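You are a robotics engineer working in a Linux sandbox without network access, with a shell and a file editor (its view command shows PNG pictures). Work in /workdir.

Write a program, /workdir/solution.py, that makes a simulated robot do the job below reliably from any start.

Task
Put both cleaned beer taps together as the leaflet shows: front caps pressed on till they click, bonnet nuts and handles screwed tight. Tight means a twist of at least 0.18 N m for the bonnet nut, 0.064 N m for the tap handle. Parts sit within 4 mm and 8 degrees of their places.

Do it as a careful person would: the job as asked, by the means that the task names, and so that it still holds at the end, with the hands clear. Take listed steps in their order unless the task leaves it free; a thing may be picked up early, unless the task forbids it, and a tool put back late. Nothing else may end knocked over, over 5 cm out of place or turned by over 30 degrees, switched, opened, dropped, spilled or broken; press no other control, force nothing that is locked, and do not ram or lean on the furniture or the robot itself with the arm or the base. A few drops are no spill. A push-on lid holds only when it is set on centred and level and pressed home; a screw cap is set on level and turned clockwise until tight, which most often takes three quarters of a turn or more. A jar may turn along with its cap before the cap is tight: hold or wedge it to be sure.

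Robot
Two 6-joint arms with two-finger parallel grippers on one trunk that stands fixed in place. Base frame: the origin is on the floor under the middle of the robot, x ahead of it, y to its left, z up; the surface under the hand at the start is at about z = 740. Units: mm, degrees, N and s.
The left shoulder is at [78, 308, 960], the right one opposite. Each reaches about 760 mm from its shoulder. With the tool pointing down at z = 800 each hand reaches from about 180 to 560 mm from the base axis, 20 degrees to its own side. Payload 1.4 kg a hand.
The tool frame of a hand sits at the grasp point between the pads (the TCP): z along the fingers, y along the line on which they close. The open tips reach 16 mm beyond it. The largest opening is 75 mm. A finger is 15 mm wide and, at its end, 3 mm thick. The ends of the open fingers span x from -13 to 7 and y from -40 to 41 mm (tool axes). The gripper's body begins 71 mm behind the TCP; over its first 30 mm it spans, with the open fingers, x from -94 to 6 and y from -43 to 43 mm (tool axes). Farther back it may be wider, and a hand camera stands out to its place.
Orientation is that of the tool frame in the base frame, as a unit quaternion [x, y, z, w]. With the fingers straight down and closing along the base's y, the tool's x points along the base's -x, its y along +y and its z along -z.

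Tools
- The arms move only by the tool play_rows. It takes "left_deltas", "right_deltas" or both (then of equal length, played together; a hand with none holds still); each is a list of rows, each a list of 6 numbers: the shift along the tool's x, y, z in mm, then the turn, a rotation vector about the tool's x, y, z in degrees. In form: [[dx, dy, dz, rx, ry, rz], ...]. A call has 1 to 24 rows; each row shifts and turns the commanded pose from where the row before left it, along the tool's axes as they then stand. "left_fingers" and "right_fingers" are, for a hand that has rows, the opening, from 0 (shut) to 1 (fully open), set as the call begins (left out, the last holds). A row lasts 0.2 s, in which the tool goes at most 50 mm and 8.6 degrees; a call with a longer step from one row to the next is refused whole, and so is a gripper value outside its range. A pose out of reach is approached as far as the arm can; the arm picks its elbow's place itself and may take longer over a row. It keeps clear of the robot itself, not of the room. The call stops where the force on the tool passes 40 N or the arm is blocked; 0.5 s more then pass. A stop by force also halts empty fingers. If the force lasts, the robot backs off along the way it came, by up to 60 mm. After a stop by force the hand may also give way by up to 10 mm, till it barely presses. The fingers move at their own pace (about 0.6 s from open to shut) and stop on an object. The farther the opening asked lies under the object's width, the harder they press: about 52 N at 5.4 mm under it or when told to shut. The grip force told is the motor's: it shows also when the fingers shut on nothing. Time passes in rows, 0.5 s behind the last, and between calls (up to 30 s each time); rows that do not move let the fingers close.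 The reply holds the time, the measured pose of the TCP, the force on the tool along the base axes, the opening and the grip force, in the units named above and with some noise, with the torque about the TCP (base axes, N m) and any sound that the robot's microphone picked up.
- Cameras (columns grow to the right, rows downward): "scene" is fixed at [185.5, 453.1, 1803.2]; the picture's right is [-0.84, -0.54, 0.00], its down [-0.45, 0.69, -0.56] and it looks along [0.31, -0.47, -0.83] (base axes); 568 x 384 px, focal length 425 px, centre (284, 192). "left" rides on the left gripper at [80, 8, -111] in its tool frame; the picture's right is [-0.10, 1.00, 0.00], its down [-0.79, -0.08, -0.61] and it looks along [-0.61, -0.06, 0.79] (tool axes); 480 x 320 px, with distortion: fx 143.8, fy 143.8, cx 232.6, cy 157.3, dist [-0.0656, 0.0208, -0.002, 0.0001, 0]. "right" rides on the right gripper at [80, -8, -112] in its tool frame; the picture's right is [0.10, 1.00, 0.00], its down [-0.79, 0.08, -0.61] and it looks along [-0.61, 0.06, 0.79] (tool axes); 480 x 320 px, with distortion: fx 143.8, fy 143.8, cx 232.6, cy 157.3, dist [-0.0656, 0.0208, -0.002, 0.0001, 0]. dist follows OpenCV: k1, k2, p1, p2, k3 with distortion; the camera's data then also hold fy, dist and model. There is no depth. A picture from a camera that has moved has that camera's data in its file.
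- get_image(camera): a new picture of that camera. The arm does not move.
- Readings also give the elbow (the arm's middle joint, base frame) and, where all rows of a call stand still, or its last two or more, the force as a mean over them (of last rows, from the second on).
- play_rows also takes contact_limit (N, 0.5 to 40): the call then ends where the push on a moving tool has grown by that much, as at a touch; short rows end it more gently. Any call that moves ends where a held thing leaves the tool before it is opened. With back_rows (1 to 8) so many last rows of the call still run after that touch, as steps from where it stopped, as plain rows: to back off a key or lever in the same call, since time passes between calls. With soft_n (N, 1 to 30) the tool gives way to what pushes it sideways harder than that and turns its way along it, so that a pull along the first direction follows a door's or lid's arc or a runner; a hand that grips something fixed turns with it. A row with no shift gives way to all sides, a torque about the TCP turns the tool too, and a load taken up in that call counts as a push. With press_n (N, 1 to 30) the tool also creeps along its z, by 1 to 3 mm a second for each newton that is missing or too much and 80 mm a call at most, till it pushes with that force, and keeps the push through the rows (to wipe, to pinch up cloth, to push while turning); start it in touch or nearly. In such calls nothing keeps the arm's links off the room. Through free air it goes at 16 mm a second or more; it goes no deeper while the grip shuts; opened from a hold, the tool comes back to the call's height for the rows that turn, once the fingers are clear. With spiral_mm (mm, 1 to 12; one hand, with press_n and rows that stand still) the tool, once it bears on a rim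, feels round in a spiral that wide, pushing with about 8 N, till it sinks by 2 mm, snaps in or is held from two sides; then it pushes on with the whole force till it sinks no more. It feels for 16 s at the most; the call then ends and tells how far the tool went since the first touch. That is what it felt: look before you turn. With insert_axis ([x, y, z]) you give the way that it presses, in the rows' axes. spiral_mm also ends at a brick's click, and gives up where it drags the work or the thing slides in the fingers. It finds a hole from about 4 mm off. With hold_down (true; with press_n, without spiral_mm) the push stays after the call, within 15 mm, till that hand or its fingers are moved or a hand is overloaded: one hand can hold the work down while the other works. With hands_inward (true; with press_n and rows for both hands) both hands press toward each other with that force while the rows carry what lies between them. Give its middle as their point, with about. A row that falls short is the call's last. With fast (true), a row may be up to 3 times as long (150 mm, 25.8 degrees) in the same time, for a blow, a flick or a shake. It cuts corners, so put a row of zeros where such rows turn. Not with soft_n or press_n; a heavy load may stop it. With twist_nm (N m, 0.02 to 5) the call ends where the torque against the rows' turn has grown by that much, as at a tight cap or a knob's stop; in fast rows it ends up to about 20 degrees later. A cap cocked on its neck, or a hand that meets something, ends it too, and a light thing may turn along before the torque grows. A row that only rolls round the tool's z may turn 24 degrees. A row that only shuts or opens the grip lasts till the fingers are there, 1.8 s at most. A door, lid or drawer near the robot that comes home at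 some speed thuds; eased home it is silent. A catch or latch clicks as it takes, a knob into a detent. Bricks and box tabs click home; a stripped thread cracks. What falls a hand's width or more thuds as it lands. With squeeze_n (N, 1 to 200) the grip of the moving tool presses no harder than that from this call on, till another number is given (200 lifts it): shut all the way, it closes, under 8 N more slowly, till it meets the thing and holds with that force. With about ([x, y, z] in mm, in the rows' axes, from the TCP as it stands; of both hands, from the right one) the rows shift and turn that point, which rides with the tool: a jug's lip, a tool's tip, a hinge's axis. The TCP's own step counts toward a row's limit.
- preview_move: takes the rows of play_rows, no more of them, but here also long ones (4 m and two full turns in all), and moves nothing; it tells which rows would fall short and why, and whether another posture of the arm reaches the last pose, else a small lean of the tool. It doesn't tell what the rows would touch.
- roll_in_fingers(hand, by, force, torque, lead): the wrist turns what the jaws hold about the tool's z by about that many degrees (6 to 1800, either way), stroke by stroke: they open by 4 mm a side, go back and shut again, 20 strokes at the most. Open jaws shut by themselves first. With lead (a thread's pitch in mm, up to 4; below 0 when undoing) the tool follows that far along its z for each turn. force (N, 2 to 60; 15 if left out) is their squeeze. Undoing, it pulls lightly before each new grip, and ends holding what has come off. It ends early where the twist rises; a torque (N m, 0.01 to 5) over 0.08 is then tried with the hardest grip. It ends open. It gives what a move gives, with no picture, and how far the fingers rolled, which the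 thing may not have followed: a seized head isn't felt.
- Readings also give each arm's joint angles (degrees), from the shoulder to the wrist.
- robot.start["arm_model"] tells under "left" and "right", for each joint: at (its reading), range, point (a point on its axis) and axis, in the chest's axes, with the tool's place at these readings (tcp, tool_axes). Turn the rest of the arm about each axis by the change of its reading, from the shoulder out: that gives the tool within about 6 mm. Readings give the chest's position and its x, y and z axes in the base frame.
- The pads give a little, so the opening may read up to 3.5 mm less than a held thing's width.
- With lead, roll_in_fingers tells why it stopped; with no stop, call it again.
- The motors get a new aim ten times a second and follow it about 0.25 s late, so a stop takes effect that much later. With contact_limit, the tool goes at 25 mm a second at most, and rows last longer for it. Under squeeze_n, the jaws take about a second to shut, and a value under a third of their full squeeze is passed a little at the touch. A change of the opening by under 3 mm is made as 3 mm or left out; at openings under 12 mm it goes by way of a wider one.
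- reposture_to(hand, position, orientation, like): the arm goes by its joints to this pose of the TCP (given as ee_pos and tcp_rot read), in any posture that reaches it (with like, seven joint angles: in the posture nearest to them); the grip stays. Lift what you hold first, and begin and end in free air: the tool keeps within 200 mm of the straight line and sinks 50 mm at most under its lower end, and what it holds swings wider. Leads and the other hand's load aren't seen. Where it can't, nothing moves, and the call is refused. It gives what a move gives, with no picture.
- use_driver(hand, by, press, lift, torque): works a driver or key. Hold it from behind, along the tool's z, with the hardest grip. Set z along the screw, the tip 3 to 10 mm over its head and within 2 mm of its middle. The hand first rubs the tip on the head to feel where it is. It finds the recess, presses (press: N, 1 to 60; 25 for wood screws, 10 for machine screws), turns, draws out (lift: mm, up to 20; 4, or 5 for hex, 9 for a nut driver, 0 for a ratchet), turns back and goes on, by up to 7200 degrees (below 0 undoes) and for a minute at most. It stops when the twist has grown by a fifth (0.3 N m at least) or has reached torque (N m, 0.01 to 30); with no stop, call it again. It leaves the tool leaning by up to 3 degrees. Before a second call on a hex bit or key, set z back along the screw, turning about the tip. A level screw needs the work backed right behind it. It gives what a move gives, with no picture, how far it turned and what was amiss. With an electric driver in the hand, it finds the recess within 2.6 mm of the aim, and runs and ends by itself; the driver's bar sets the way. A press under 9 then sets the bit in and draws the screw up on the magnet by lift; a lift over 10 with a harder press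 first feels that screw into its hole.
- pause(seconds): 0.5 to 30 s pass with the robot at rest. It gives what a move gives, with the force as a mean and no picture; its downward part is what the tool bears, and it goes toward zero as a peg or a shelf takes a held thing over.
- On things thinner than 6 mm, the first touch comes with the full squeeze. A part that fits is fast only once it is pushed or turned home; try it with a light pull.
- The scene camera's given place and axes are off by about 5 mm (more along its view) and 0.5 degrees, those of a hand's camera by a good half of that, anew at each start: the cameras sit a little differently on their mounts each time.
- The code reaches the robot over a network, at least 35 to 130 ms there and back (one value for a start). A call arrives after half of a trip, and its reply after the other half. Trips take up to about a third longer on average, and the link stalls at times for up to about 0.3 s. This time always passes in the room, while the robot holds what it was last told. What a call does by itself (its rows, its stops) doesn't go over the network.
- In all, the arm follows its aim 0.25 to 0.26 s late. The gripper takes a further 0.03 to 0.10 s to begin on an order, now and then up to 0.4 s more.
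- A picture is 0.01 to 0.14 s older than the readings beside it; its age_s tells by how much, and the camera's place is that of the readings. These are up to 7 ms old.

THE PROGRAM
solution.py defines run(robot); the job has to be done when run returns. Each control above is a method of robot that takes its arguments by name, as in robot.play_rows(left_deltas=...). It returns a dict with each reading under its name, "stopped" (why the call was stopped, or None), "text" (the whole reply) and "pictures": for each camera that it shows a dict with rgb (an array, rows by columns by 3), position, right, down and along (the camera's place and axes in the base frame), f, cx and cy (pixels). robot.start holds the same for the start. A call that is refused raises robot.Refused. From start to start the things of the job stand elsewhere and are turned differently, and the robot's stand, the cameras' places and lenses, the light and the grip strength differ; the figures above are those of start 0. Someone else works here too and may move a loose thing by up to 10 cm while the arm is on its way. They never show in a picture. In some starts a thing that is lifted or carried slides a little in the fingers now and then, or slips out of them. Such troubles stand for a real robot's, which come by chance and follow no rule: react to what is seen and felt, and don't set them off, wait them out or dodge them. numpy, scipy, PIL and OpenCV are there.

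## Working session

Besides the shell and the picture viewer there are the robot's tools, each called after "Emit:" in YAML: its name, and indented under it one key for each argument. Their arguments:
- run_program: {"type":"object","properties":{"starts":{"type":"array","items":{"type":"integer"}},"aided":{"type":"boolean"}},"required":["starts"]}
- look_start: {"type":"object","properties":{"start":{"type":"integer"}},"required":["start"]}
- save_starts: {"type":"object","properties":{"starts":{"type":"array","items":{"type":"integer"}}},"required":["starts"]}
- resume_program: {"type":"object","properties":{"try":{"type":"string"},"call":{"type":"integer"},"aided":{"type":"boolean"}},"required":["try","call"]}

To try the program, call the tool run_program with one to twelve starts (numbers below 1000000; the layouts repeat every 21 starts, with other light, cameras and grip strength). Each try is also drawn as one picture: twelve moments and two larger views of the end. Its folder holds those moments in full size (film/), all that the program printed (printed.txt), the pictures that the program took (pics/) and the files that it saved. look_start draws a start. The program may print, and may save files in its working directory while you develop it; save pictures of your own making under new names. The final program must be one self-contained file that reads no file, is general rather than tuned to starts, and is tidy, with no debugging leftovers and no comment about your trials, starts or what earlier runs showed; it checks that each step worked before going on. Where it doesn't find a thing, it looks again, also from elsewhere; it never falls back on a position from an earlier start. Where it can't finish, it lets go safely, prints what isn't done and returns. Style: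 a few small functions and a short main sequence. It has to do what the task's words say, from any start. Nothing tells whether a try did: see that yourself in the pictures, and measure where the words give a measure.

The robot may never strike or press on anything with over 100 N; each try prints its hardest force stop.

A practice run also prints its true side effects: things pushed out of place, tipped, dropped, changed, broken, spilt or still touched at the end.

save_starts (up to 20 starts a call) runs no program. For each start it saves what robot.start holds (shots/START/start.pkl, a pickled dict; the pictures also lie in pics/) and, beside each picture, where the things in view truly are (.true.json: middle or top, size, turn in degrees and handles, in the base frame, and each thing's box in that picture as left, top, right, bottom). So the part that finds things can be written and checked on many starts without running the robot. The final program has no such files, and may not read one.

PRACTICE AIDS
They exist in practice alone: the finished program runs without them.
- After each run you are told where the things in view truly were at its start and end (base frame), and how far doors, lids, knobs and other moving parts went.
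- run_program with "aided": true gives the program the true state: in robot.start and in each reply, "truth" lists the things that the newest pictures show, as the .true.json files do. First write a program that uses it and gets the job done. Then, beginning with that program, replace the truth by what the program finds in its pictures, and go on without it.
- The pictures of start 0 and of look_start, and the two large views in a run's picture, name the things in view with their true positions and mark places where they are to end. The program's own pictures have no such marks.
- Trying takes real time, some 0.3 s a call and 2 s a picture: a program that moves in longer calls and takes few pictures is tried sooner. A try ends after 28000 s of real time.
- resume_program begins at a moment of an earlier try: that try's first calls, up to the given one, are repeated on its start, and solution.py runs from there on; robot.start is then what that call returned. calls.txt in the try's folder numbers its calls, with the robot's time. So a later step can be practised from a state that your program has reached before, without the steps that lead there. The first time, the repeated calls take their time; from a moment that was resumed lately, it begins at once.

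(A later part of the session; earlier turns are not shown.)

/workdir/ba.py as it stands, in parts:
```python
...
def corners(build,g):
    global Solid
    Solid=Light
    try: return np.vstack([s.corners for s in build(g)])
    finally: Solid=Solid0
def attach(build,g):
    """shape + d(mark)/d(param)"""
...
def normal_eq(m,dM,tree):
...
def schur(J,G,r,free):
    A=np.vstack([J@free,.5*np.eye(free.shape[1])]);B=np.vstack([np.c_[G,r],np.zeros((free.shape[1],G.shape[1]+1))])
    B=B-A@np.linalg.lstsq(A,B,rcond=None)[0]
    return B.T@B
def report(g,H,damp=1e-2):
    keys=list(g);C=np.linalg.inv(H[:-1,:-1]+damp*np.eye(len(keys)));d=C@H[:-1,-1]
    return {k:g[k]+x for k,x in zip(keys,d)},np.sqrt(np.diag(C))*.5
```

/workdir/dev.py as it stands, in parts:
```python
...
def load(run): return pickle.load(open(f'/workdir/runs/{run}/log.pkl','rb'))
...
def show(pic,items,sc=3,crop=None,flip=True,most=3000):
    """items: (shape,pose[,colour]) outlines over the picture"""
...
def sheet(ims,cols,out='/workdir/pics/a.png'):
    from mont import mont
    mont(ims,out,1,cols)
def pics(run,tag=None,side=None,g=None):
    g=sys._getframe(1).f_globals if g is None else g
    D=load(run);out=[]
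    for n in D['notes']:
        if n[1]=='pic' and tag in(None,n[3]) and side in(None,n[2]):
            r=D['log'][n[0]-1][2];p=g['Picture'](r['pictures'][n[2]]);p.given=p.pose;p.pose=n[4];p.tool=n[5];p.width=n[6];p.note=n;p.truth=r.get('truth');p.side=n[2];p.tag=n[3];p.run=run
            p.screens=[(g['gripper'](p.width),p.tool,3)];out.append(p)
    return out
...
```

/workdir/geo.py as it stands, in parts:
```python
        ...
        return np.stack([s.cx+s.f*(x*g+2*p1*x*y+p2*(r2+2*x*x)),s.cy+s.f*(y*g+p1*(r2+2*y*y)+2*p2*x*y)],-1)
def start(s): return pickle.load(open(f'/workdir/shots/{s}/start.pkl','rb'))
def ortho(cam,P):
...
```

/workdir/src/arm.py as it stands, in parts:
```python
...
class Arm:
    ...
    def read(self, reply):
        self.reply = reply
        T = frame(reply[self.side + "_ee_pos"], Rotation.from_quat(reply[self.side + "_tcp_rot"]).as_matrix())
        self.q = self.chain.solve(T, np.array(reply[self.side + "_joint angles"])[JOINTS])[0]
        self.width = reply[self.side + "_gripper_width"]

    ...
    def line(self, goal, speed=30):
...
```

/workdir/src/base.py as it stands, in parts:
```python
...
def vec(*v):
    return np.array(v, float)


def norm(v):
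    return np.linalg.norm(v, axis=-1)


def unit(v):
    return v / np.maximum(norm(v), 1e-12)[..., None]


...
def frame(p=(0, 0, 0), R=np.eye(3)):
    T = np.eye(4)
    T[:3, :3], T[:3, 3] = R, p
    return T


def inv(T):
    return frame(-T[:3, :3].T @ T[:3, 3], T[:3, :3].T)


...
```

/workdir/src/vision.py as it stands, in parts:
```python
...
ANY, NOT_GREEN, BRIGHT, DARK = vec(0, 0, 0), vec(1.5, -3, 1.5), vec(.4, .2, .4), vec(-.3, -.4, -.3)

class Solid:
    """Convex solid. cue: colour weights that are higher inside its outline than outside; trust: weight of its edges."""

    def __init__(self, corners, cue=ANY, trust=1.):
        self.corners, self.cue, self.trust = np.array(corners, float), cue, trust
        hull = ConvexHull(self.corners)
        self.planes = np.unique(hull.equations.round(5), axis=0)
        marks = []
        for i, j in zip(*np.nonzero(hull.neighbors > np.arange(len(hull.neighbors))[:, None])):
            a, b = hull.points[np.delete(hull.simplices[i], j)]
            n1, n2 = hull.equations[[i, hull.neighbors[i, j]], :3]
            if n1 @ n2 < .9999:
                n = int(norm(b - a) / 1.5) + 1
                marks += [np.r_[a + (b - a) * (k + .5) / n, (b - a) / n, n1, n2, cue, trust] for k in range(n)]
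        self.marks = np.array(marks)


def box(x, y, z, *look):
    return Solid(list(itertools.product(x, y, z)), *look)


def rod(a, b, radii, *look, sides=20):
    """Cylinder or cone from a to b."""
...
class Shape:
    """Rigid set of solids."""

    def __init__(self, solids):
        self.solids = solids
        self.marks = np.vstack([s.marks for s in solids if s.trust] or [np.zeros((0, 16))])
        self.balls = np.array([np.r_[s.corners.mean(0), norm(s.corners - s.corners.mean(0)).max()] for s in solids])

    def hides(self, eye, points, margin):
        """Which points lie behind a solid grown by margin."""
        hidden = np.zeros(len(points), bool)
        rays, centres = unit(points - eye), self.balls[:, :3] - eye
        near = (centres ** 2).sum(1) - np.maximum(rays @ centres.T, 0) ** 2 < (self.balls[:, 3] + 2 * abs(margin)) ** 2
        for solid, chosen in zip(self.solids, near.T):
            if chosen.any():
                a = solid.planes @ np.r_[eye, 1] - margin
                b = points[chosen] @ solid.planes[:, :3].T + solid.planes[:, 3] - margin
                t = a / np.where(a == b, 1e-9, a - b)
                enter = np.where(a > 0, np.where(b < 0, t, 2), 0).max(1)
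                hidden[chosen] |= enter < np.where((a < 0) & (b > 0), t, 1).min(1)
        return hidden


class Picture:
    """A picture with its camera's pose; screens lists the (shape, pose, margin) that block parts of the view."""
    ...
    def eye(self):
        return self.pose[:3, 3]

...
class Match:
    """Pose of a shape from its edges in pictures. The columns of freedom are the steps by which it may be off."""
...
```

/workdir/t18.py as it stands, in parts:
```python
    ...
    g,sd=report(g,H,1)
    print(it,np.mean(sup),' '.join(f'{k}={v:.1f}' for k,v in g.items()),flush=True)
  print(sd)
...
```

View /workdir/pics/a.png

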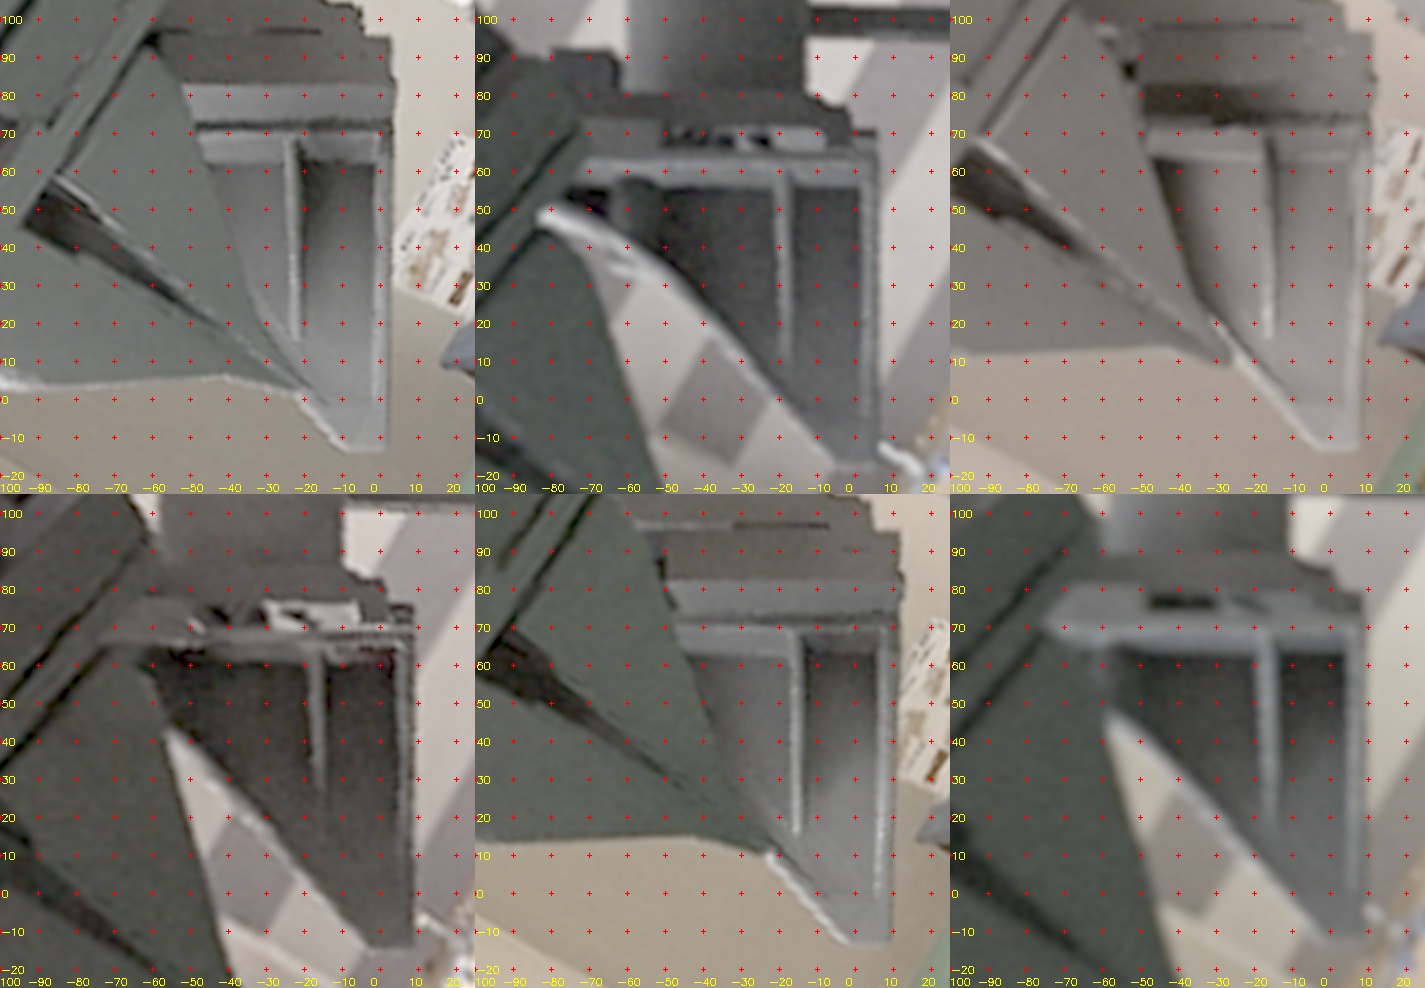

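View /workdir/pics/b.png

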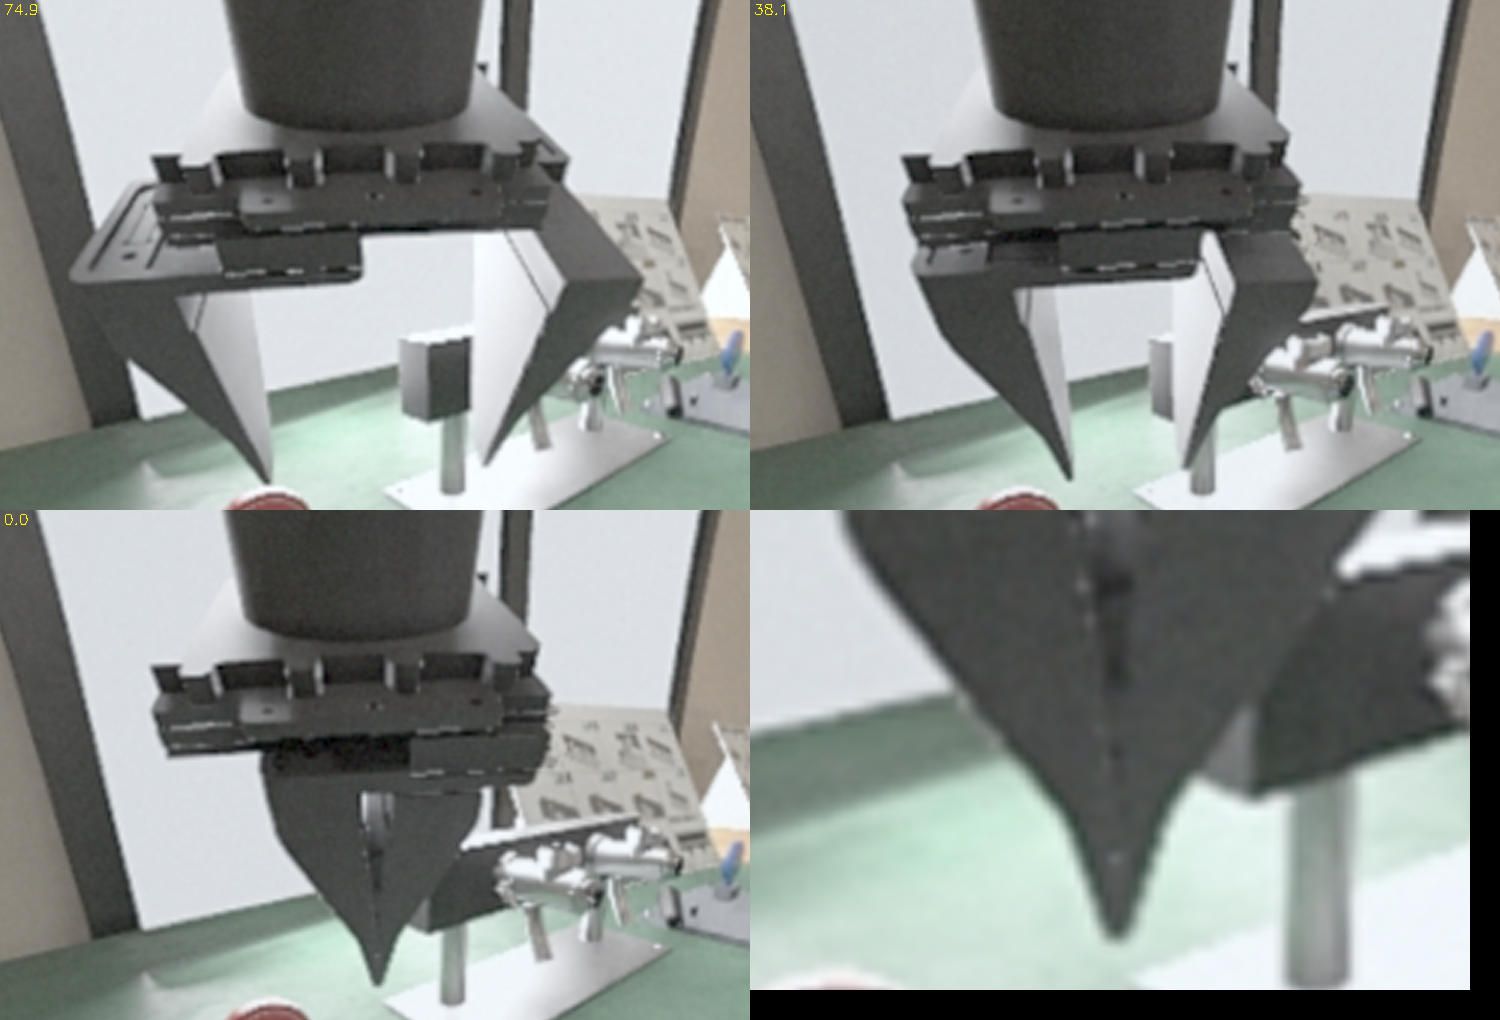

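```bash
cd /workdir; export OMP_NUM_THREADS=1 OPENBLAS_NUM_THREADS=1; cat > t19.py <<'E'
exec(open('ba.py').read())
g=dict(y0=0,xf=6.5,zt=15,xb=-3.5,t0=1.3,tA=12,xk=-58,zB=9,tB=19,zC=-42,tC=22,zD=-66,mr=28.5,mx=-44,xg=6.5)
def mk(w):
  def build(g):
    o=type('o',(),g);S=[]
    for s in(1,-1):
        f=lambda pts,*a:Solid([(x,s*(w/2+o.y0+y),z) for x,y,z in pts],*a)
        S.append(f([(o.xf,0,o.zt),(o.xb,0,o.zt),(o.xf,o.t0,o.zt),(o.xb,o.t0,o.zt),(o.xg,0,-48),(o.xg,o.tA,-48),(o.xk,0,-48),(o.xk,3,-48)]))
        S.append(f([(o.xf-.3,.5,o.zB),(-5,.5,o.zB),(o.xg-.3,o.tB,o.zC),(-40,o.tB*.8,o.zC),(o.xg-.3,o.tC,o.zD),(-60,o.tC,o.zD),(o.xg-.3,3,o.zD),(-60,3,o.zD)]))
    S+=[rod((o.mx,0,-160),(o.mx,0,-96),o.mr,sides=32),box((-94,8),(-44,44),(-98,-62),ANY,0),box((-94,8),(-w/2-25,w/2+25),(-75,-60),ANY,0)]
    return S
  return build
NOM={}
sets={}
for s in list(range(20))+list(range(21,41)):
    S=pickle.load(open(f'shots/{s}/start.pkl','rb'))
    for h in('left','right'):
        p=Picture(S['pictures'][h]);T=frame(S[h+'_ee_pos'],Rotation.from_quat(S[h+'_tcp_rot']).as_matrix());p.pose=inv(T)@p.pose;p.width=S[h+'_gripper_width'];p.side=h
        sets[s,h]=[p]
for r in(0,2,4,13):
    for p in pics(f'009_start{r}','finger'):
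        p.pose=sets[r,p.side][0].pose;p.screens=[];sets[r,p.side].append(p)
for it in range(6):
    H=0;cache={};M={'left':[],'right':[]};sup=[]
    for k,L in sets.items():
        free=np.diag([2,2,2,.35,.35,.35]);R=[];step=None
        for p in (L[1:]+L[:1]):
            w=round(p.width*2)/2
            if w not in cache: cache[w]=attach(mk(w),g)
            sh,dM,tree=cache[w]
            m=Match([p],sh,np.eye(4),free*1.3,p.eye,500);sup.append(m.support);p.m=m;p.sh=sh
            m.shape=sh;m.pivot=p.eye;m.width=.8;J,G,r=normal_eq(m,dM,tree);R.append((J*.5,G*.5,(r+J@m.step)*.5))
        M[k[1]].append(-m.step)
        H=H+schur(*[np.concatenate(a) for a in zip(*R)],free)
    g,sd=report(g,H,.3)
    print(it,round(np.mean(sup),2),' '.join(f'{k}={v:.1f}' for k,v in g.items()),flush=True)
print(sd)
for h in M: print(np.mean(M[h],0),np.std(M[h],0))
for r in(0,2): print(np.array([p.m.step for p in sets[r,'left']]))
ims=[]
for p in(sets[0,'left'][1],sets[0,'left'][3],sets[2,'right'][1],sets[2,'right'][5]):
    p.rgb=(p.rgb/255)**.55*255;ims.append(show(p,[(p.sh,p.m.pose)],3,(110,130,360,300)))
sheet(ims,2)
E
time python3 t19.py
```

```text
0 0.43 y0=0.1 xf=6.8 zt=16.0 xb=-7.0 t0=1.8 tA=11.8 xk=-53.7 zB=7.6 tB=19.0 zC=-44.8 tC=22.0 zD=-68.8 mr=27.9 mx=-41.9 xg=8.1
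1 0.48 y0=0.3 xf=6.1 zt=17.2 xb=-8.0 t0=1.9 tA=11.9 xk=-53.2 zB=7.2 tB=18.8 zC=-46.7 tC=22.2 zD=-73.6 mr=27.5 mx=-40.0 xg=9.5
2 0.45 y0=0.6 xf=5.4 zt=17.8 xb=-8.7 t0=1.7 tA=12.5 xk=-53.6 zB=7.2 tB=19.4 zC=-48.9 tC=21.9 zD=-74.3 mr=27.5 mx=-39.9 xg=9.7
3 0.46 y0=0.8 xf=4.8 zt=18.1 xb=-9.2 t0=1.5 tA=13.2 xk=-54.3 zB=7.3 tB=20.0 zC=-50.5 tC=21.7 zD=-75.1 mr=27.6 mx=-40.6 xg=9.4
4 0.45 y0=0.9 xf=4.4 zt=18.0 xb=-9.7 t0=1.1 tA=13.9 xk=-54.6 zB=7.0 tB=20.5 zC=-52.0 tC=21.4 zD=-75.6 mr=27.7 mx=-41.4 xg=9.1
5 0.45 y0=1.0 xf=4.1 zt=18.0 xb=-10.0 t0=0.9 tA=14.6 xk=-55.0 zB=7.0 tB=20.9 zC=-53.1 tC=21.1 zD=-76.0 mr=27.8 mx=-42.2 xg=8.7
[0.02 0.22 0.13 0.26 0.06 0.05 0.31 0.22 0.04 0.13 0.04 0.08 0.08 0.39 0.2 ]
[ 0.36 -0.29 -0.56 -0.3  -0.21 -0.11] [2.22 1.47 2.88 0.27 0.31 0.22]
[ 0.52  0.82  0.95 -0.16 -0.38 -0.09] [1.92 1.51 2.45 0.22 0.25 0.22]
[[-5.71  0.61  4.92  0.08 -0.13  0.05]
 [-5.85  0.69  4.31  0.06  0.06  0.01]
 [-5.99  0.23  5.27  0.04  0.02 -0.21]
 [-5.44  0.76  5.28  0.13 -0.11  0.01]
 [-2.7  -0.14  2.14  0.28 -0.43 -0.74]
 [-5.19  1.27  3.11  0.17 -0.21  0.24]
 [-5.83  0.63  4.29  0.08  0.04 -0.02]
 [-3.58  0.57  3.12  0.14 -0.82 -0.26]]
[[ 1.29  2.76  1.23  0.17  0.36 -0.41]
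 [ 1.11  2.79  1.22 -0.    0.39 -0.3 ]
 [ 1.78  2.38  1.1   0.05  0.18 -0.5 ]
 [ 2.35  2.46  0.72  0.03  0.01 -0.5 ]
 [ 4.73  3.01 -1.83 -0.14 -0.31  0.01]
 [ 2.6   3.41 -1.52  0.07  0.05 -0.06]
 [ 1.15  2.7   1.11  0.01  0.39 -0.34]
 [ 3.51  3.57 -1.13  0.46 -0.62 -0.19]]
real	0m39.245s
user	0m38.253s
sys	0m0.318s
```

View /workdir/pics/a.png

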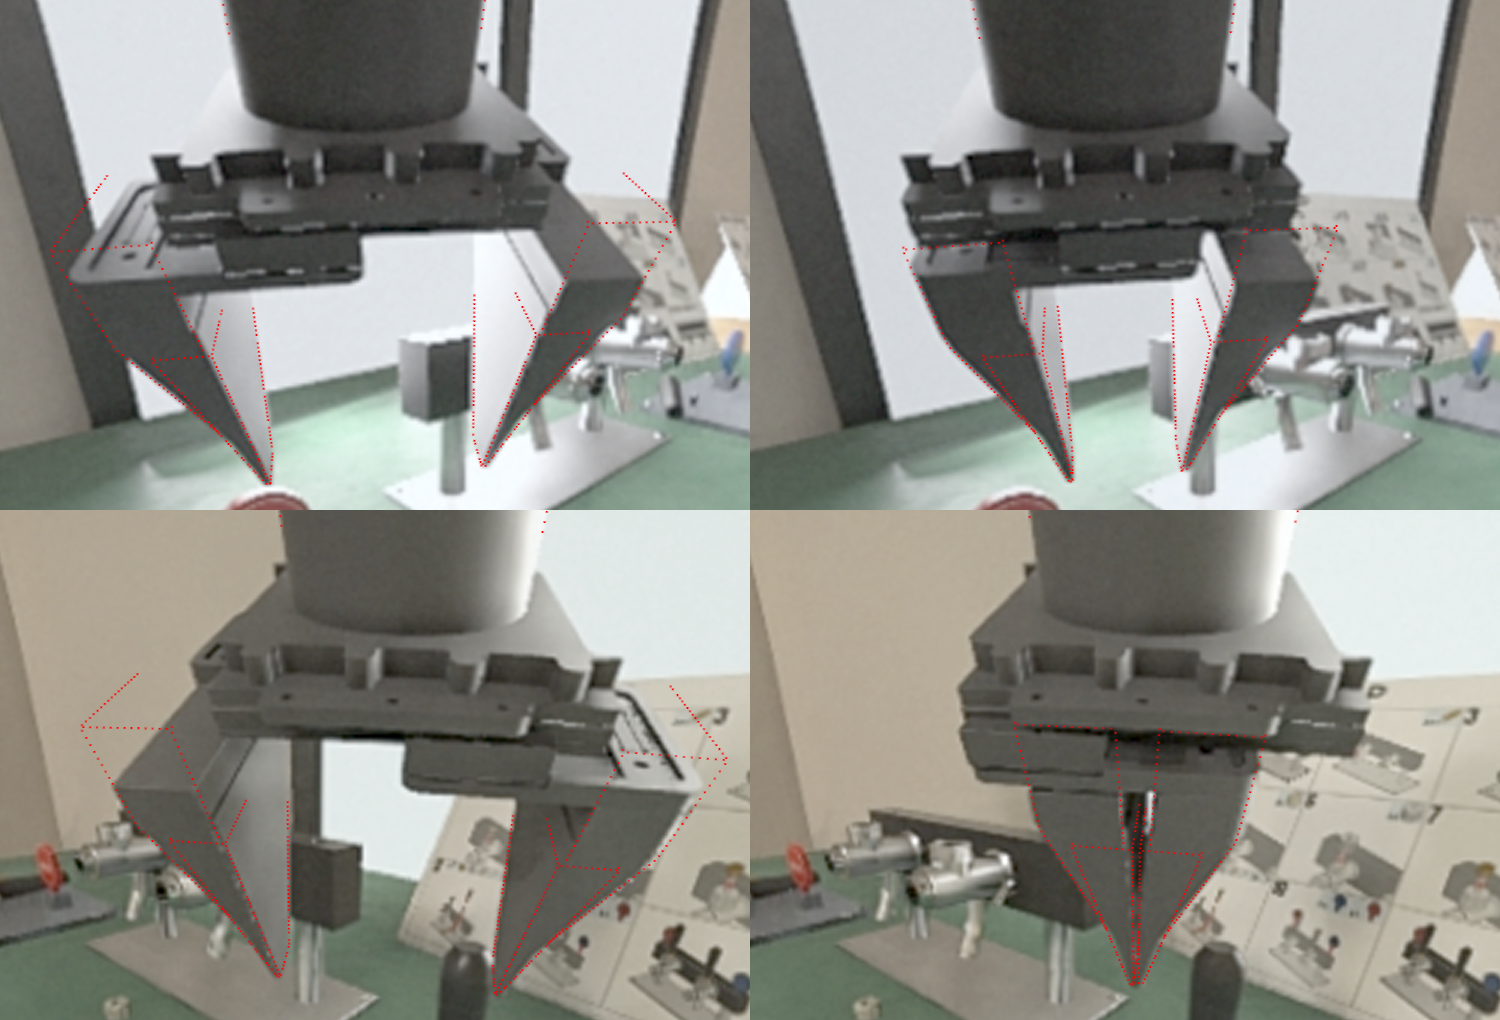

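```bash
cd /workdir; export OMP_NUM_THREADS=1 OPENBLAS_NUM_THREADS=1; python3 - <<'E'
s=open('src/vision.py').read()
s=s.replace('''            if n1 @ n2 < .9999:
                n = int(norm(b - a) / 1.5) + 1
                marks += [np.r_[a + (b - a) * (k + .5) / n, (b - a) / n, n1, n2, cue, trust] for k in range(n)]
        self.marks = np.array(marks)
''','''            if n1 @ n2 < .9999:
                marks.append(edge(a, b, n1, n2, cue, trust))
        self.marks = np.vstack(marks)
''').replace('''class Solid:
''','''def edge(a, b, n1=X, n2=-X, cue=ANY, trust=1.):
    """Marks along the edge from a to b between faces with the normals n1 and n2; without those, a bare line."""
    a, b = np.array(a, float), np.array(b, float)
    n = int(norm(b - a) / 1.2) + 1
    return np.c_[a + (b - a) * (np.arange(n)[:, None] + .5) / n, np.tile(np.r_[(b - a) / n, n1, n2, cue, trust], (n, 1))]


class Solid:
''').replace('''    """Rigid set of solids."""

    def __init__(self, solids):
        self.solids = solids
        self.marks = np.vstack([s.marks for s in solids if s.trust] or [np.zeros((0, 16))])
        self.balls = np.array([np.r_[s.corners.mean(0), norm(s.corners - s.corners.mean(0)).max()] for s in solids])
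''','''    """Rigid set of solids and bare lines."""

    def __init__(self, solids, lines=()):
        self.solids = solids
        self.marks = np.vstack([np.zeros((0, 16))] + [s.marks for s in solids if s.trust] + list(lines))
        self.balls = np.reshape([np.r_[s.corners.mean(0), norm(s.corners - s.corners.mean(0)).max()] for s in solids], (-1, 4))
''')
open('src/vision.py','w').write(s)
E
cat > t19.py <<'E'
exec(open('ba.py').read())
from scipy.spatial import cKDTree
g=dict(y0=0,xf=6.5,xg=6.5,zt=15.5,xb=-5,xk=-45,t0=1.5,t1=4.3,z1=-2,t2=19,z2=-45,t3=21,z3=-62,mr=28.5,mx=-44,zb=-71,zr=-62,t4=21,z4=-70,t5=22,z5=-64)
def segs(g,w,side):
    o=type('o',(),g);L=[];fx=lambda z:o.xf+(o.xg-o.xf)*(15-z)/65
    for s in(1,-1):
        f=lambda x,y,z:(x,s*(w/2+o.y0+y),z)
        L+=[(f(fx(8),0,8),f(fx(-44),0,-44)),(f(o.xb,0,13),f(o.xk,0,-30)),(f(fx(15),o.t0,15),f(fx(o.z1),o.t1,o.z1)),(f(fx(o.z1),o.t1,o.z1),f(fx(o.z2),o.t2,o.z2)),(f(fx(o.z2),o.t2,o.z2),f(fx(o.z3),o.t3,o.z3))]
        L+=[(f(fx(o.zt),0,o.zt),f(fx(o.zt),1.5,o.zt))]
        if w>70: L+=[(f(0,o.t4,o.z4),f(-35,o.t4,o.z4))] if s!=side else [(f(2,o.t5,o.z5),f(-35,o.t5,o.z5))]
        d=unit(vec(80-o.mx,8*side,0));c=o.mr/norm(vec(80-o.mx,8,0));t=vec(o.mx,0,0)+o.mr*(d*c+s*np.cross(Z,d)*np.sqrt(1-c*c))
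        L+=[(t+Z*-105,t+Z*-135)]
    if w>70: L+=[((6,-side*2,o.zb),(6,-side*22,o.zb)),((6,side*3,o.zr),(6,side*28,o.zr))]
    L=np.array(L,float)
    if w<30: L=np.array([l for i,l in enumerate(L) if i%7>1])
    return L
def att(g,w,side):
    L=segs(g,w,side);dL=np.stack([(segs({**g,k:g[k]+.01},w,side)-L)/.01 for k in g],-1)
    E=[edge(*l) for l in L];sh=Shape([],E)
    dM=np.vstack([d[0]+(d[1]-d[0])*((np.arange(len(e))+.5)/len(e))[:,None,None] for d,e in zip(dL,E)])
    return sh,dM,cKDTree(sh.marks[:,:3])
sets={}
for s in list(range(20))+list(range(21,41)):
    S=pickle.load(open(f'shots/{s}/start.pkl','rb'))
    for h in('left','right'):
        p=Picture(S['pictures'][h]);T=frame(S[h+'_ee_pos'],Rotation.from_quat(S[h+'_tcp_rot']).as_matrix());p.pose=inv(T)@p.pose;p.width=S[h+'_gripper_width'];p.side=h
        sets[s,h]=[p]
for r in(0,2,4,13):
    for p in pics(f'009_start{r}','finger'):
        p.pose=sets[r,p.side][0].pose;p.screens=[];sets[r,p.side].append(p)
for it in range(7):
    H=0;cache={};M={'left':[],'right':[]};sup=[]
    for k,L in sets.items():
        free=np.diag([2,2,2,.35,.35,.35]);R=[];step=None
        for p in L:
            w=(round(p.width*4)/4,1 if p.side=='left' else -1)
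            if w not in cache: cache[w]=att(g,*w)
            sh,dM,tree=cache[w]
            m=Match([p],sh,np.eye(4),free*1.3,p.eye,500);sup.append(m.support);p.m=m;p.sh=sh
            m.shape=sh;m.pivot=p.eye;m.width=[2,1.5,1,.8,.7,.7,.7][it];J,G,r=normal_eq(m,dM,tree);R.append((J*.5,G*.5,(r+J@m.step)*.5))
        M[k[1]].append(-L[0].m.step)
        H=H+schur(*[np.concatenate(a) for a in zip(*R)],free)
    g,sd=report(g,H,.3)
    print(it,round(np.mean(sup),2),' '.join(f'{k}={v:.1f}' for k,v in g.items()),flush=True)
print(sd)
for h in M: print(np.mean(M[h],0),np.std(M[h],0))
for r in(0,2): print(np.array([p.m.step for p in sets[r,'left']]))
print(segs(g,75,1).reshape(-1,6).round(1))
ims=[]
for p in(sets[0,'left'][1],sets[0,'left'][3],sets[2,'right'][1],sets[2,'right'][5]):
    p.rgb=(p.rgb/255)**.55*255;ims.append(show(p,[(p.sh,p.m.pose)],3,(110,130,360,300)))
sheet(ims,2)
E
time python3 t19.py
```

```text
0 0.51 y0=1.1 xf=6.2 xg=9.1 zt=16.8 xb=-12.6 xk=-43.6 t0=1.3 t1=4.6 z1=-6.7 t2=19.6 z2=-50.6 t3=20.3 z3=-62.1 mr=28.3 mx=-44.1 zb=-73.0 zr=-63.2 t4=19.8 z4=-73.0 t5=21.1 z5=-67.4
1 0.64 y0=1.3 xf=5.3 xg=8.7 zt=17.7 xb=-14.9 xk=-43.9 t0=1.6 t1=5.4 z1=-10.0 t2=20.3 z2=-52.4 t3=20.6 z3=-62.1 mr=28.5 mx=-45.4 zb=-73.7 zr=-63.7 t4=19.3 z4=-73.7 t5=21.2 z5=-67.6
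2 0.67 y0=1.2 xf=4.2 xg=8.2 zt=18.1 xb=-15.3 xk=-43.7 t0=2.3 t1=5.8 z1=-11.0 t2=20.4 z2=-53.2 t3=20.6 z3=-62.1 mr=28.5 mx=-46.0 zb=-74.3 zr=-64.0 t4=19.3 z4=-73.8 t5=21.0 z5=-67.7
3 0.67 y0=1.2 xf=4.1 xg=8.2 zt=18.2 xb=-15.2 xk=-43.5 t0=2.5 t1=5.9 z1=-11.4 t2=20.5 z2=-53.5 t3=20.7 z3=-62.1 mr=28.3 mx=-45.8 zb=-74.3 zr=-64.1 t4=18.9 z4=-74.0 t5=20.0 z5=-68.4
4 0.68 y0=1.2 xf=4.1 xg=8.4 zt=18.3 xb=-14.9 xk=-43.2 t0=2.6 t1=6.0 z1=-11.5 t2=20.5 z2=-53.7 t3=20.8 z3=-62.1 mr=28.3 mx=-45.5 zb=-74.3 zr=-64.0 t4=18.4 z4=-74.1 t5=18.2 z5=-69.8
5 0.67 y0=1.2 xf=4.2 xg=8.6 zt=18.5 xb=-14.8 xk=-43.0 t0=2.7 t1=6.0 z1=-11.5 t2=20.4 z2=-53.7 t3=20.8 z3=-62.1 mr=28.3 mx=-45.2 zb=-74.2 zr=-63.8 t4=18.2 z4=-74.2 t5=17.7 z5=-70.1
6 0.67 y0=1.2 xf=4.2 xg=8.8 zt=18.6 xb=-14.7 xk=-42.9 t0=2.8 t1=6.0 z1=-11.6 t2=20.4 z2=-53.8 t3=20.8 z3=-62.1 mr=28.3 mx=-44.8 zb=-74.1 zr=-63.8 t4=18.0 z4=-74.2 t5=17.6 z5=-70.2
[0.03 0.22 0.2  0.31 0.29 0.29 0.07 0.07 0.31 0.06 0.25 0.07 0.91 0.14 0.6  0.21 0.23 0.7  0.43 0.37 0.35]
[-0.11 -0.63 -0.52 -0.36  0.02 -0.2 ] [2.28 1.66 3.08 0.2  0.27 0.24]
[ 0.01  0.96  0.55 -0.09 -0.1  -0.07] [2.03 1.64 2.55 0.23 0.2  0.19]
[[-5.82  1.05  6.24  0.2  -0.26  0.14]
 [-5.88  0.18  5.83 -0.02 -0.1  -0.17]
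 [-5.58  0.05  6.77 -0.05 -0.38 -0.2 ]
 [-4.77  0.09  6.41  0.01 -0.56 -0.23]
 [-2.68  0.49  3.77  0.25 -0.79 -0.29]
 [-2.98  0.46  2.2  -0.36 -0.72  0.05]
 [-5.96  0.18  5.87 -0.02 -0.09 -0.16]
 [-2.85  0.18  2.29 -0.36 -0.78 -0.22]]
[[ 1.7   3.19  1.55  0.27  0.09 -0.28]
 [ 1.69  2.46  1.45 -0.02  0.15 -0.46]
 [ 2.47  2.69  1.29 -0.02 -0.19 -0.32]
 [ 2.66  2.49  1.58 -0.01 -0.25 -0.45]
 [ 4.41  2.79  1.36 -0.03 -0.8  -0.23]
 [ 4.07  2.79  0.58 -0.18 -0.92 -0.12]
 [ 1.68  2.52  1.44 -0.    0.16 -0.44]
 [ 3.74  2.67 -0.03 -0.49 -0.87 -0.13]]
[[   4.7   38.7    8.     8.3   38.7  -44. ]
 [ -14.7   38.7   13.   -42.9   38.7  -30. ]
 [   4.2   41.5   15.     6.1   44.7  -11.6]
 [   6.1   44.7  -11.6    9.    59.1  -53.8]
 [   9.    59.1  -53.8    9.6   59.5  -62.1]
 [   3.9   38.7   18.6    3.9   40.2   18.6]
 [   2.    56.3  -70.2  -35.    56.3  -70.2]
 [ -40.2   27.9 -105.   -40.2   27.9 -135. ]
 [   4.7  -38.7    8.     8.3  -38.7  -44. ]
 [ -14.7  -38.7   13.   -42.9  -38.7  -30. ]
 [   4.2  -41.5   15.     6.1  -44.7  -11.6]
 [   6.1  -44.7  -11.6    9.   -59.1  -53.8]
 [   9.   -59.1  -53.8    9.6  -59.5  -62.1]
 [   3.9  -38.7   18.6    3.9  -40.2   18.6]
 [   0.   -56.7  -74.2  -35.   -56.7  -74.2]
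 [ -36.7  -27.1 -105.   -36.7  -27.1 -135. ]
 [   6.    -2.   -74.1    6.   -22.   -74.1]
 [   6.     3.   -63.8    6.    28.   -63.8]]
real	0m50.248s
user	0m48.684s
sys	0m0.420s
```

View /workdir/pics/a.png

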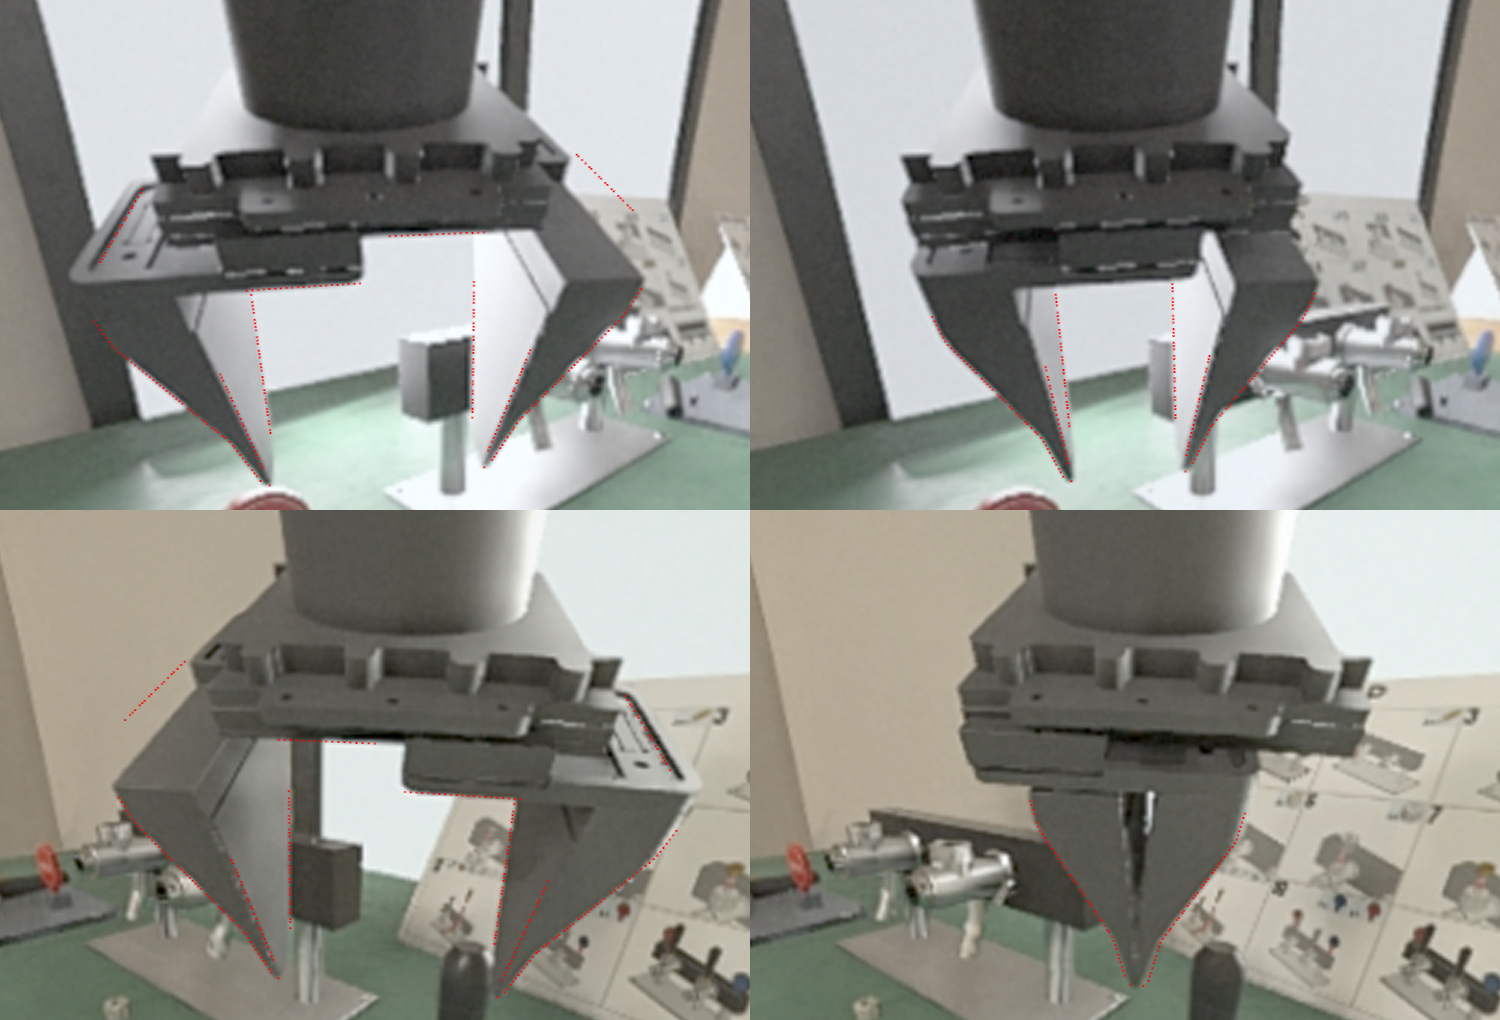

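```bash
cd /workdir; export OMP_NUM_THREADS=1 OPENBLAS_NUM_THREADS=1; python3 - <<'E'
s=open('t19.py').read()
a=s.index("g=dict(");b=s.index("def att(")
s=s[:a]+'''g=dict(y0=.3,y1=1.2,y2=1,y3=1,zt=17,t0=2.5,t1=6,z1=-11,t2=20.5,z2=-53,t3=21,mr=28.3,zb=-74,zr=-63.8,z4=-64,z5=-66,t4=22,t5=24.5,xf=6.5)
def segs(g,w,side):
    o=type('o',(),g);L=[];x=o.xf
    for s in(1,-1):
        f=lambda x,y,z:(x,s*(w/2+y),z)
        L+=[(f(x,o.y0,8),f(x,o.y1,-44)),(f(-10,o.y2,8),f(-42,o.y3,-30)),(f(x,o.t0,14),f(x,o.t1,o.z1)),(f(x,o.t1,o.z1),f(x,o.t2,o.z2)),(f(x,o.t2,o.z2),f(x,o.t3,-62))]
        L+=[(f(x,0,o.zt),f(x,1.5,o.zt))]
        if w>70: L+=[(f(2,o.t4,o.z4),f(-30,o.t4,o.z4))] if s!=side else [(f(2,o.t5,o.z5),f(-30,o.t5,o.z5))]
        d=unit(vec(124,8*side,0));c=o.mr/norm(vec(124,8,0));t=vec(-44,0,0)+o.mr*(d*c+s*np.cross(Z,d)*np.sqrt(1-c*c))
        L+=[(t+Z*-86,t+Z*-108)]
    if w>70: L+=[((6,-side*2,o.zb),(6,-side*22,o.zb)),((6,side*5,o.zr),(6,side*26,o.zr))]
    L=np.array(L,float)
    if w<30: L=np.array([l for i,l in enumerate(L) if i%7>1])
    return L
'''+s[b:]
s=s.replace('[2,1.5,1,.8,.7,.7,.7]','[2,2,1.5,1,.8,.7,.7]').replace("(110,130,360,300)","(110,130,360,320)").replace("ims=[]\nfor p in(sets[0,'left'][1],sets[0,'left'][3],sets[2,'right'][1],sets[2,'right'][5])","ims=[]\nfor p in(sets[0,'left'][1],sets[2,'right'][1])").replace("for r in(0,2): print","for r in(0,2,4): print").replace("sets[r,'left']]","sets[r,'left'][:6]]")
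open('t19.py','w').write(s)
E
python3 t19.py | tail -40
```

```text
6 0.71 y0=-1.1 y1=1.8 y2=-0.3 y3=1.2 zt=11.9 t0=1.3 t1=6.3 z1=-13.8 t2=22.5 z2=-53.2 t3=23.1 mr=28.3 zb=-73.7 zr=-63.2 z4=-65.5 z5=-69.7 t4=20.5 t5=21.4 xf=8.7
[0.05 0.04 0.05 0.05 0.24 0.07 0.08 0.28 0.06 0.22 0.06 0.04 0.2  0.22 0.37 0.33 0.47 0.35 0.16]
[ 0.88 -0.54 -0.84 -0.18  0.08 -0.25] [2.18 1.73 3.15 0.24 0.23 0.22]
[ 0.81  0.76  0.42 -0.23  0.03 -0.1 ] [2.08 1.73 2.54 0.22 0.23 0.18]
[[-6.56  0.53  6.39 -0.03 -0.38  0.03]
 [-7.08  0.36  5.86 -0.09  0.01 -0.08]
 [-6.87  0.28  5.49 -0.1   0.08 -0.11]
 [-6.51  0.24  4.08 -0.08  0.4  -0.15]
 [-6.25  0.08  4.24 -0.14  0.45 -0.22]
 [-6.72  0.01  4.06 -0.16  0.12 -0.24]]
[[ 0.42  3.79  1.42  0.37  0.25 -0.14]
 [ 0.97  2.52  1.78 -0.13 -0.08 -0.39]
 [ 1.58  2.62  0.74 -0.06 -0.12 -0.37]
 [ 1.55  2.57 -0.19 -0.08  0.24 -0.39]
 [ 1.79  2.15  1.06 -0.14  0.23 -0.57]
 [ 1.37  1.85  1.28 -0.23 -0.2  -0.69]]
[[ 0.79 -1.14 -0.27 -0.02  0.02  0.19]
 [ 0.81 -2.59 -0.16 -0.54 -0.01 -0.18]
 [ 1.33 -2.72 -0.47 -0.54 -0.12 -0.23]
 [ 1.88 -2.36 -1.77 -0.54  0.02 -0.05]
 [ 2.07 -1.78 -0.92 -0.48 -0.02  0.24]
 [ 1.67 -1.89 -0.39 -0.36 -0.51  0.18]]
[[   8.7   36.4    8.     8.7   39.3  -44. ]
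 [ -10.    37.2    8.   -42.    38.7  -30. ]
 [   8.7   38.8   14.     8.7   43.8  -13.8]
 [   8.7   43.8  -13.8    8.7   60.   -53.2]
 [   8.7   60.   -53.2    8.7   60.6  -62. ]
 [   8.7   37.5   11.9    8.7   39.    11.9]
 [   2.    58.9  -69.7  -30.    58.9  -69.7]
 [ -39.4   27.9  -86.   -39.4   27.9 -108. ]
 [   8.7  -36.4    8.     8.7  -39.3  -44. ]
 [ -10.   -37.2    8.   -42.   -38.7  -30. ]
 [   8.7  -38.8   14.     8.7  -43.8  -13.8]
 [   8.7  -43.8  -13.8    8.7  -60.   -53.2]
 [   8.7  -60.   -53.2    8.7  -60.6  -62. ]
 [   8.7  -37.5   11.9    8.7  -39.    11.9]
 [   2.   -58.   -65.5  -30.   -58.   -65.5]
 [ -35.8  -27.1  -86.   -35.8  -27.1 -108. ]
 [   6.    -2.   -73.7    6.   -22.   -73.7]
 [   6.     5.   -63.2    6.    26.   -63.2]]
```

View /workdir/pics/a.png

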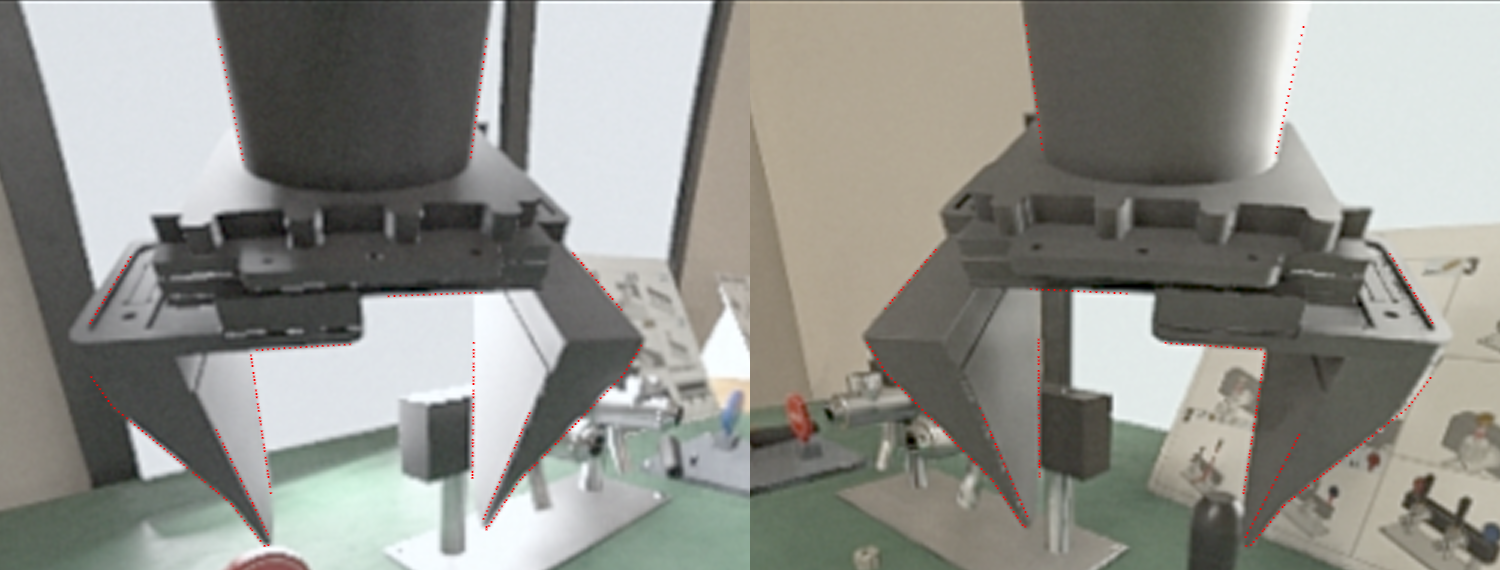

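```bash
cd /workdir; export OMP_NUM_THREADS=1 OPENBLAS_NUM_THREADS=1; python3 - <<'E'
s=open('t19.py').read()
s=s.replace(",xf=6.5)",")").replace("x=o.xf","x=6.5").replace("t4=22,t5=24.5","t4=21").replace("z5=-66,","").replace("else [(f(2,o.t5,o.z5),f(-30,o.t5,o.z5))]","else []").replace("L+=[(f(x,0,o.zt),f(x,1.5,o.zt))]","").replace("zt=17,","").replace("i%7>1","i%6>1")
s=s.replace("for r in(0,2,4): print","for r in(0,): print")
open('t19.py','w').write(s)
E
python3 t19.py | tail -26
```

```text
5 0.71 y0=-1.1 y1=1.8 y2=-0.6 y3=0.9 t0=1.2 t1=6.3 z1=-14.4 t2=22.5 z2=-53.6 t3=23.1 mr=27.8 zb=-75.5 zr=-65.3 z4=-67.6 t4=18.5
6 0.71 y0=-1.1 y1=1.8 y2=-0.6 y3=0.9 t0=1.2 t1=6.3 z1=-14.4 t2=22.5 z2=-53.7 t3=23.2 mr=27.8 zb=-75.4 zr=-65.3 z4=-67.5 t4=18.5
[0.05 0.04 0.04 0.04 0.07 0.08 0.28 0.06 0.23 0.06 0.02 0.18 0.18 0.37 0.48]
[-1.08 -0.65 -1.28 -0.26 -0.07 -0.23] [2.12 1.65 3.03 0.25 0.26 0.24]
[-1.32  0.8  -0.16 -0.22 -0.01 -0.1 ] [2.03 1.74 2.49 0.23 0.23 0.18]
[[-4.26  0.51  6.94  0.   -0.42 -0.03]
 [-4.79  0.45  6.44 -0.04 -0.03 -0.09]
 [-4.6   0.24  5.75 -0.05  0.11 -0.18]
 [-4.24  0.06  4.1  -0.08  0.49 -0.28]
 [-4.03 -0.09  4.55 -0.11  0.52 -0.35]
 [-4.37 -0.2   4.57 -0.15  0.06 -0.39]]
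[[   6.5   36.4    8.     6.5   39.3  -44. ]
 [ -10.    36.9    8.   -42.    38.4  -30. ]
 [   6.5   38.7   14.     6.5   43.8  -14.4]
 [   6.5   43.8  -14.4    6.5   60.   -53.7]
 [   6.5   60.   -53.7    6.5   60.7  -62. ]
 [ -39.6   27.4  -86.   -39.6   27.4 -108. ]
 [   6.5  -36.4    8.     6.5  -39.3  -44. ]
 [ -10.   -36.9    8.   -42.   -38.4  -30. ]
 [   6.5  -38.7   14.     6.5  -43.8  -14.4]
 [   6.5  -43.8  -14.4    6.5  -60.   -53.7]
 [   6.5  -60.   -53.7    6.5  -60.7  -62. ]
 [   2.   -56.   -67.5  -30.   -56.   -67.5]
 [ -36.1  -26.6  -86.   -36.1  -26.6 -108. ]
 [   6.    -2.   -75.4    6.   -22.   -75.4]
 [   6.     5.   -65.3    6.    26.   -65.3]]
```

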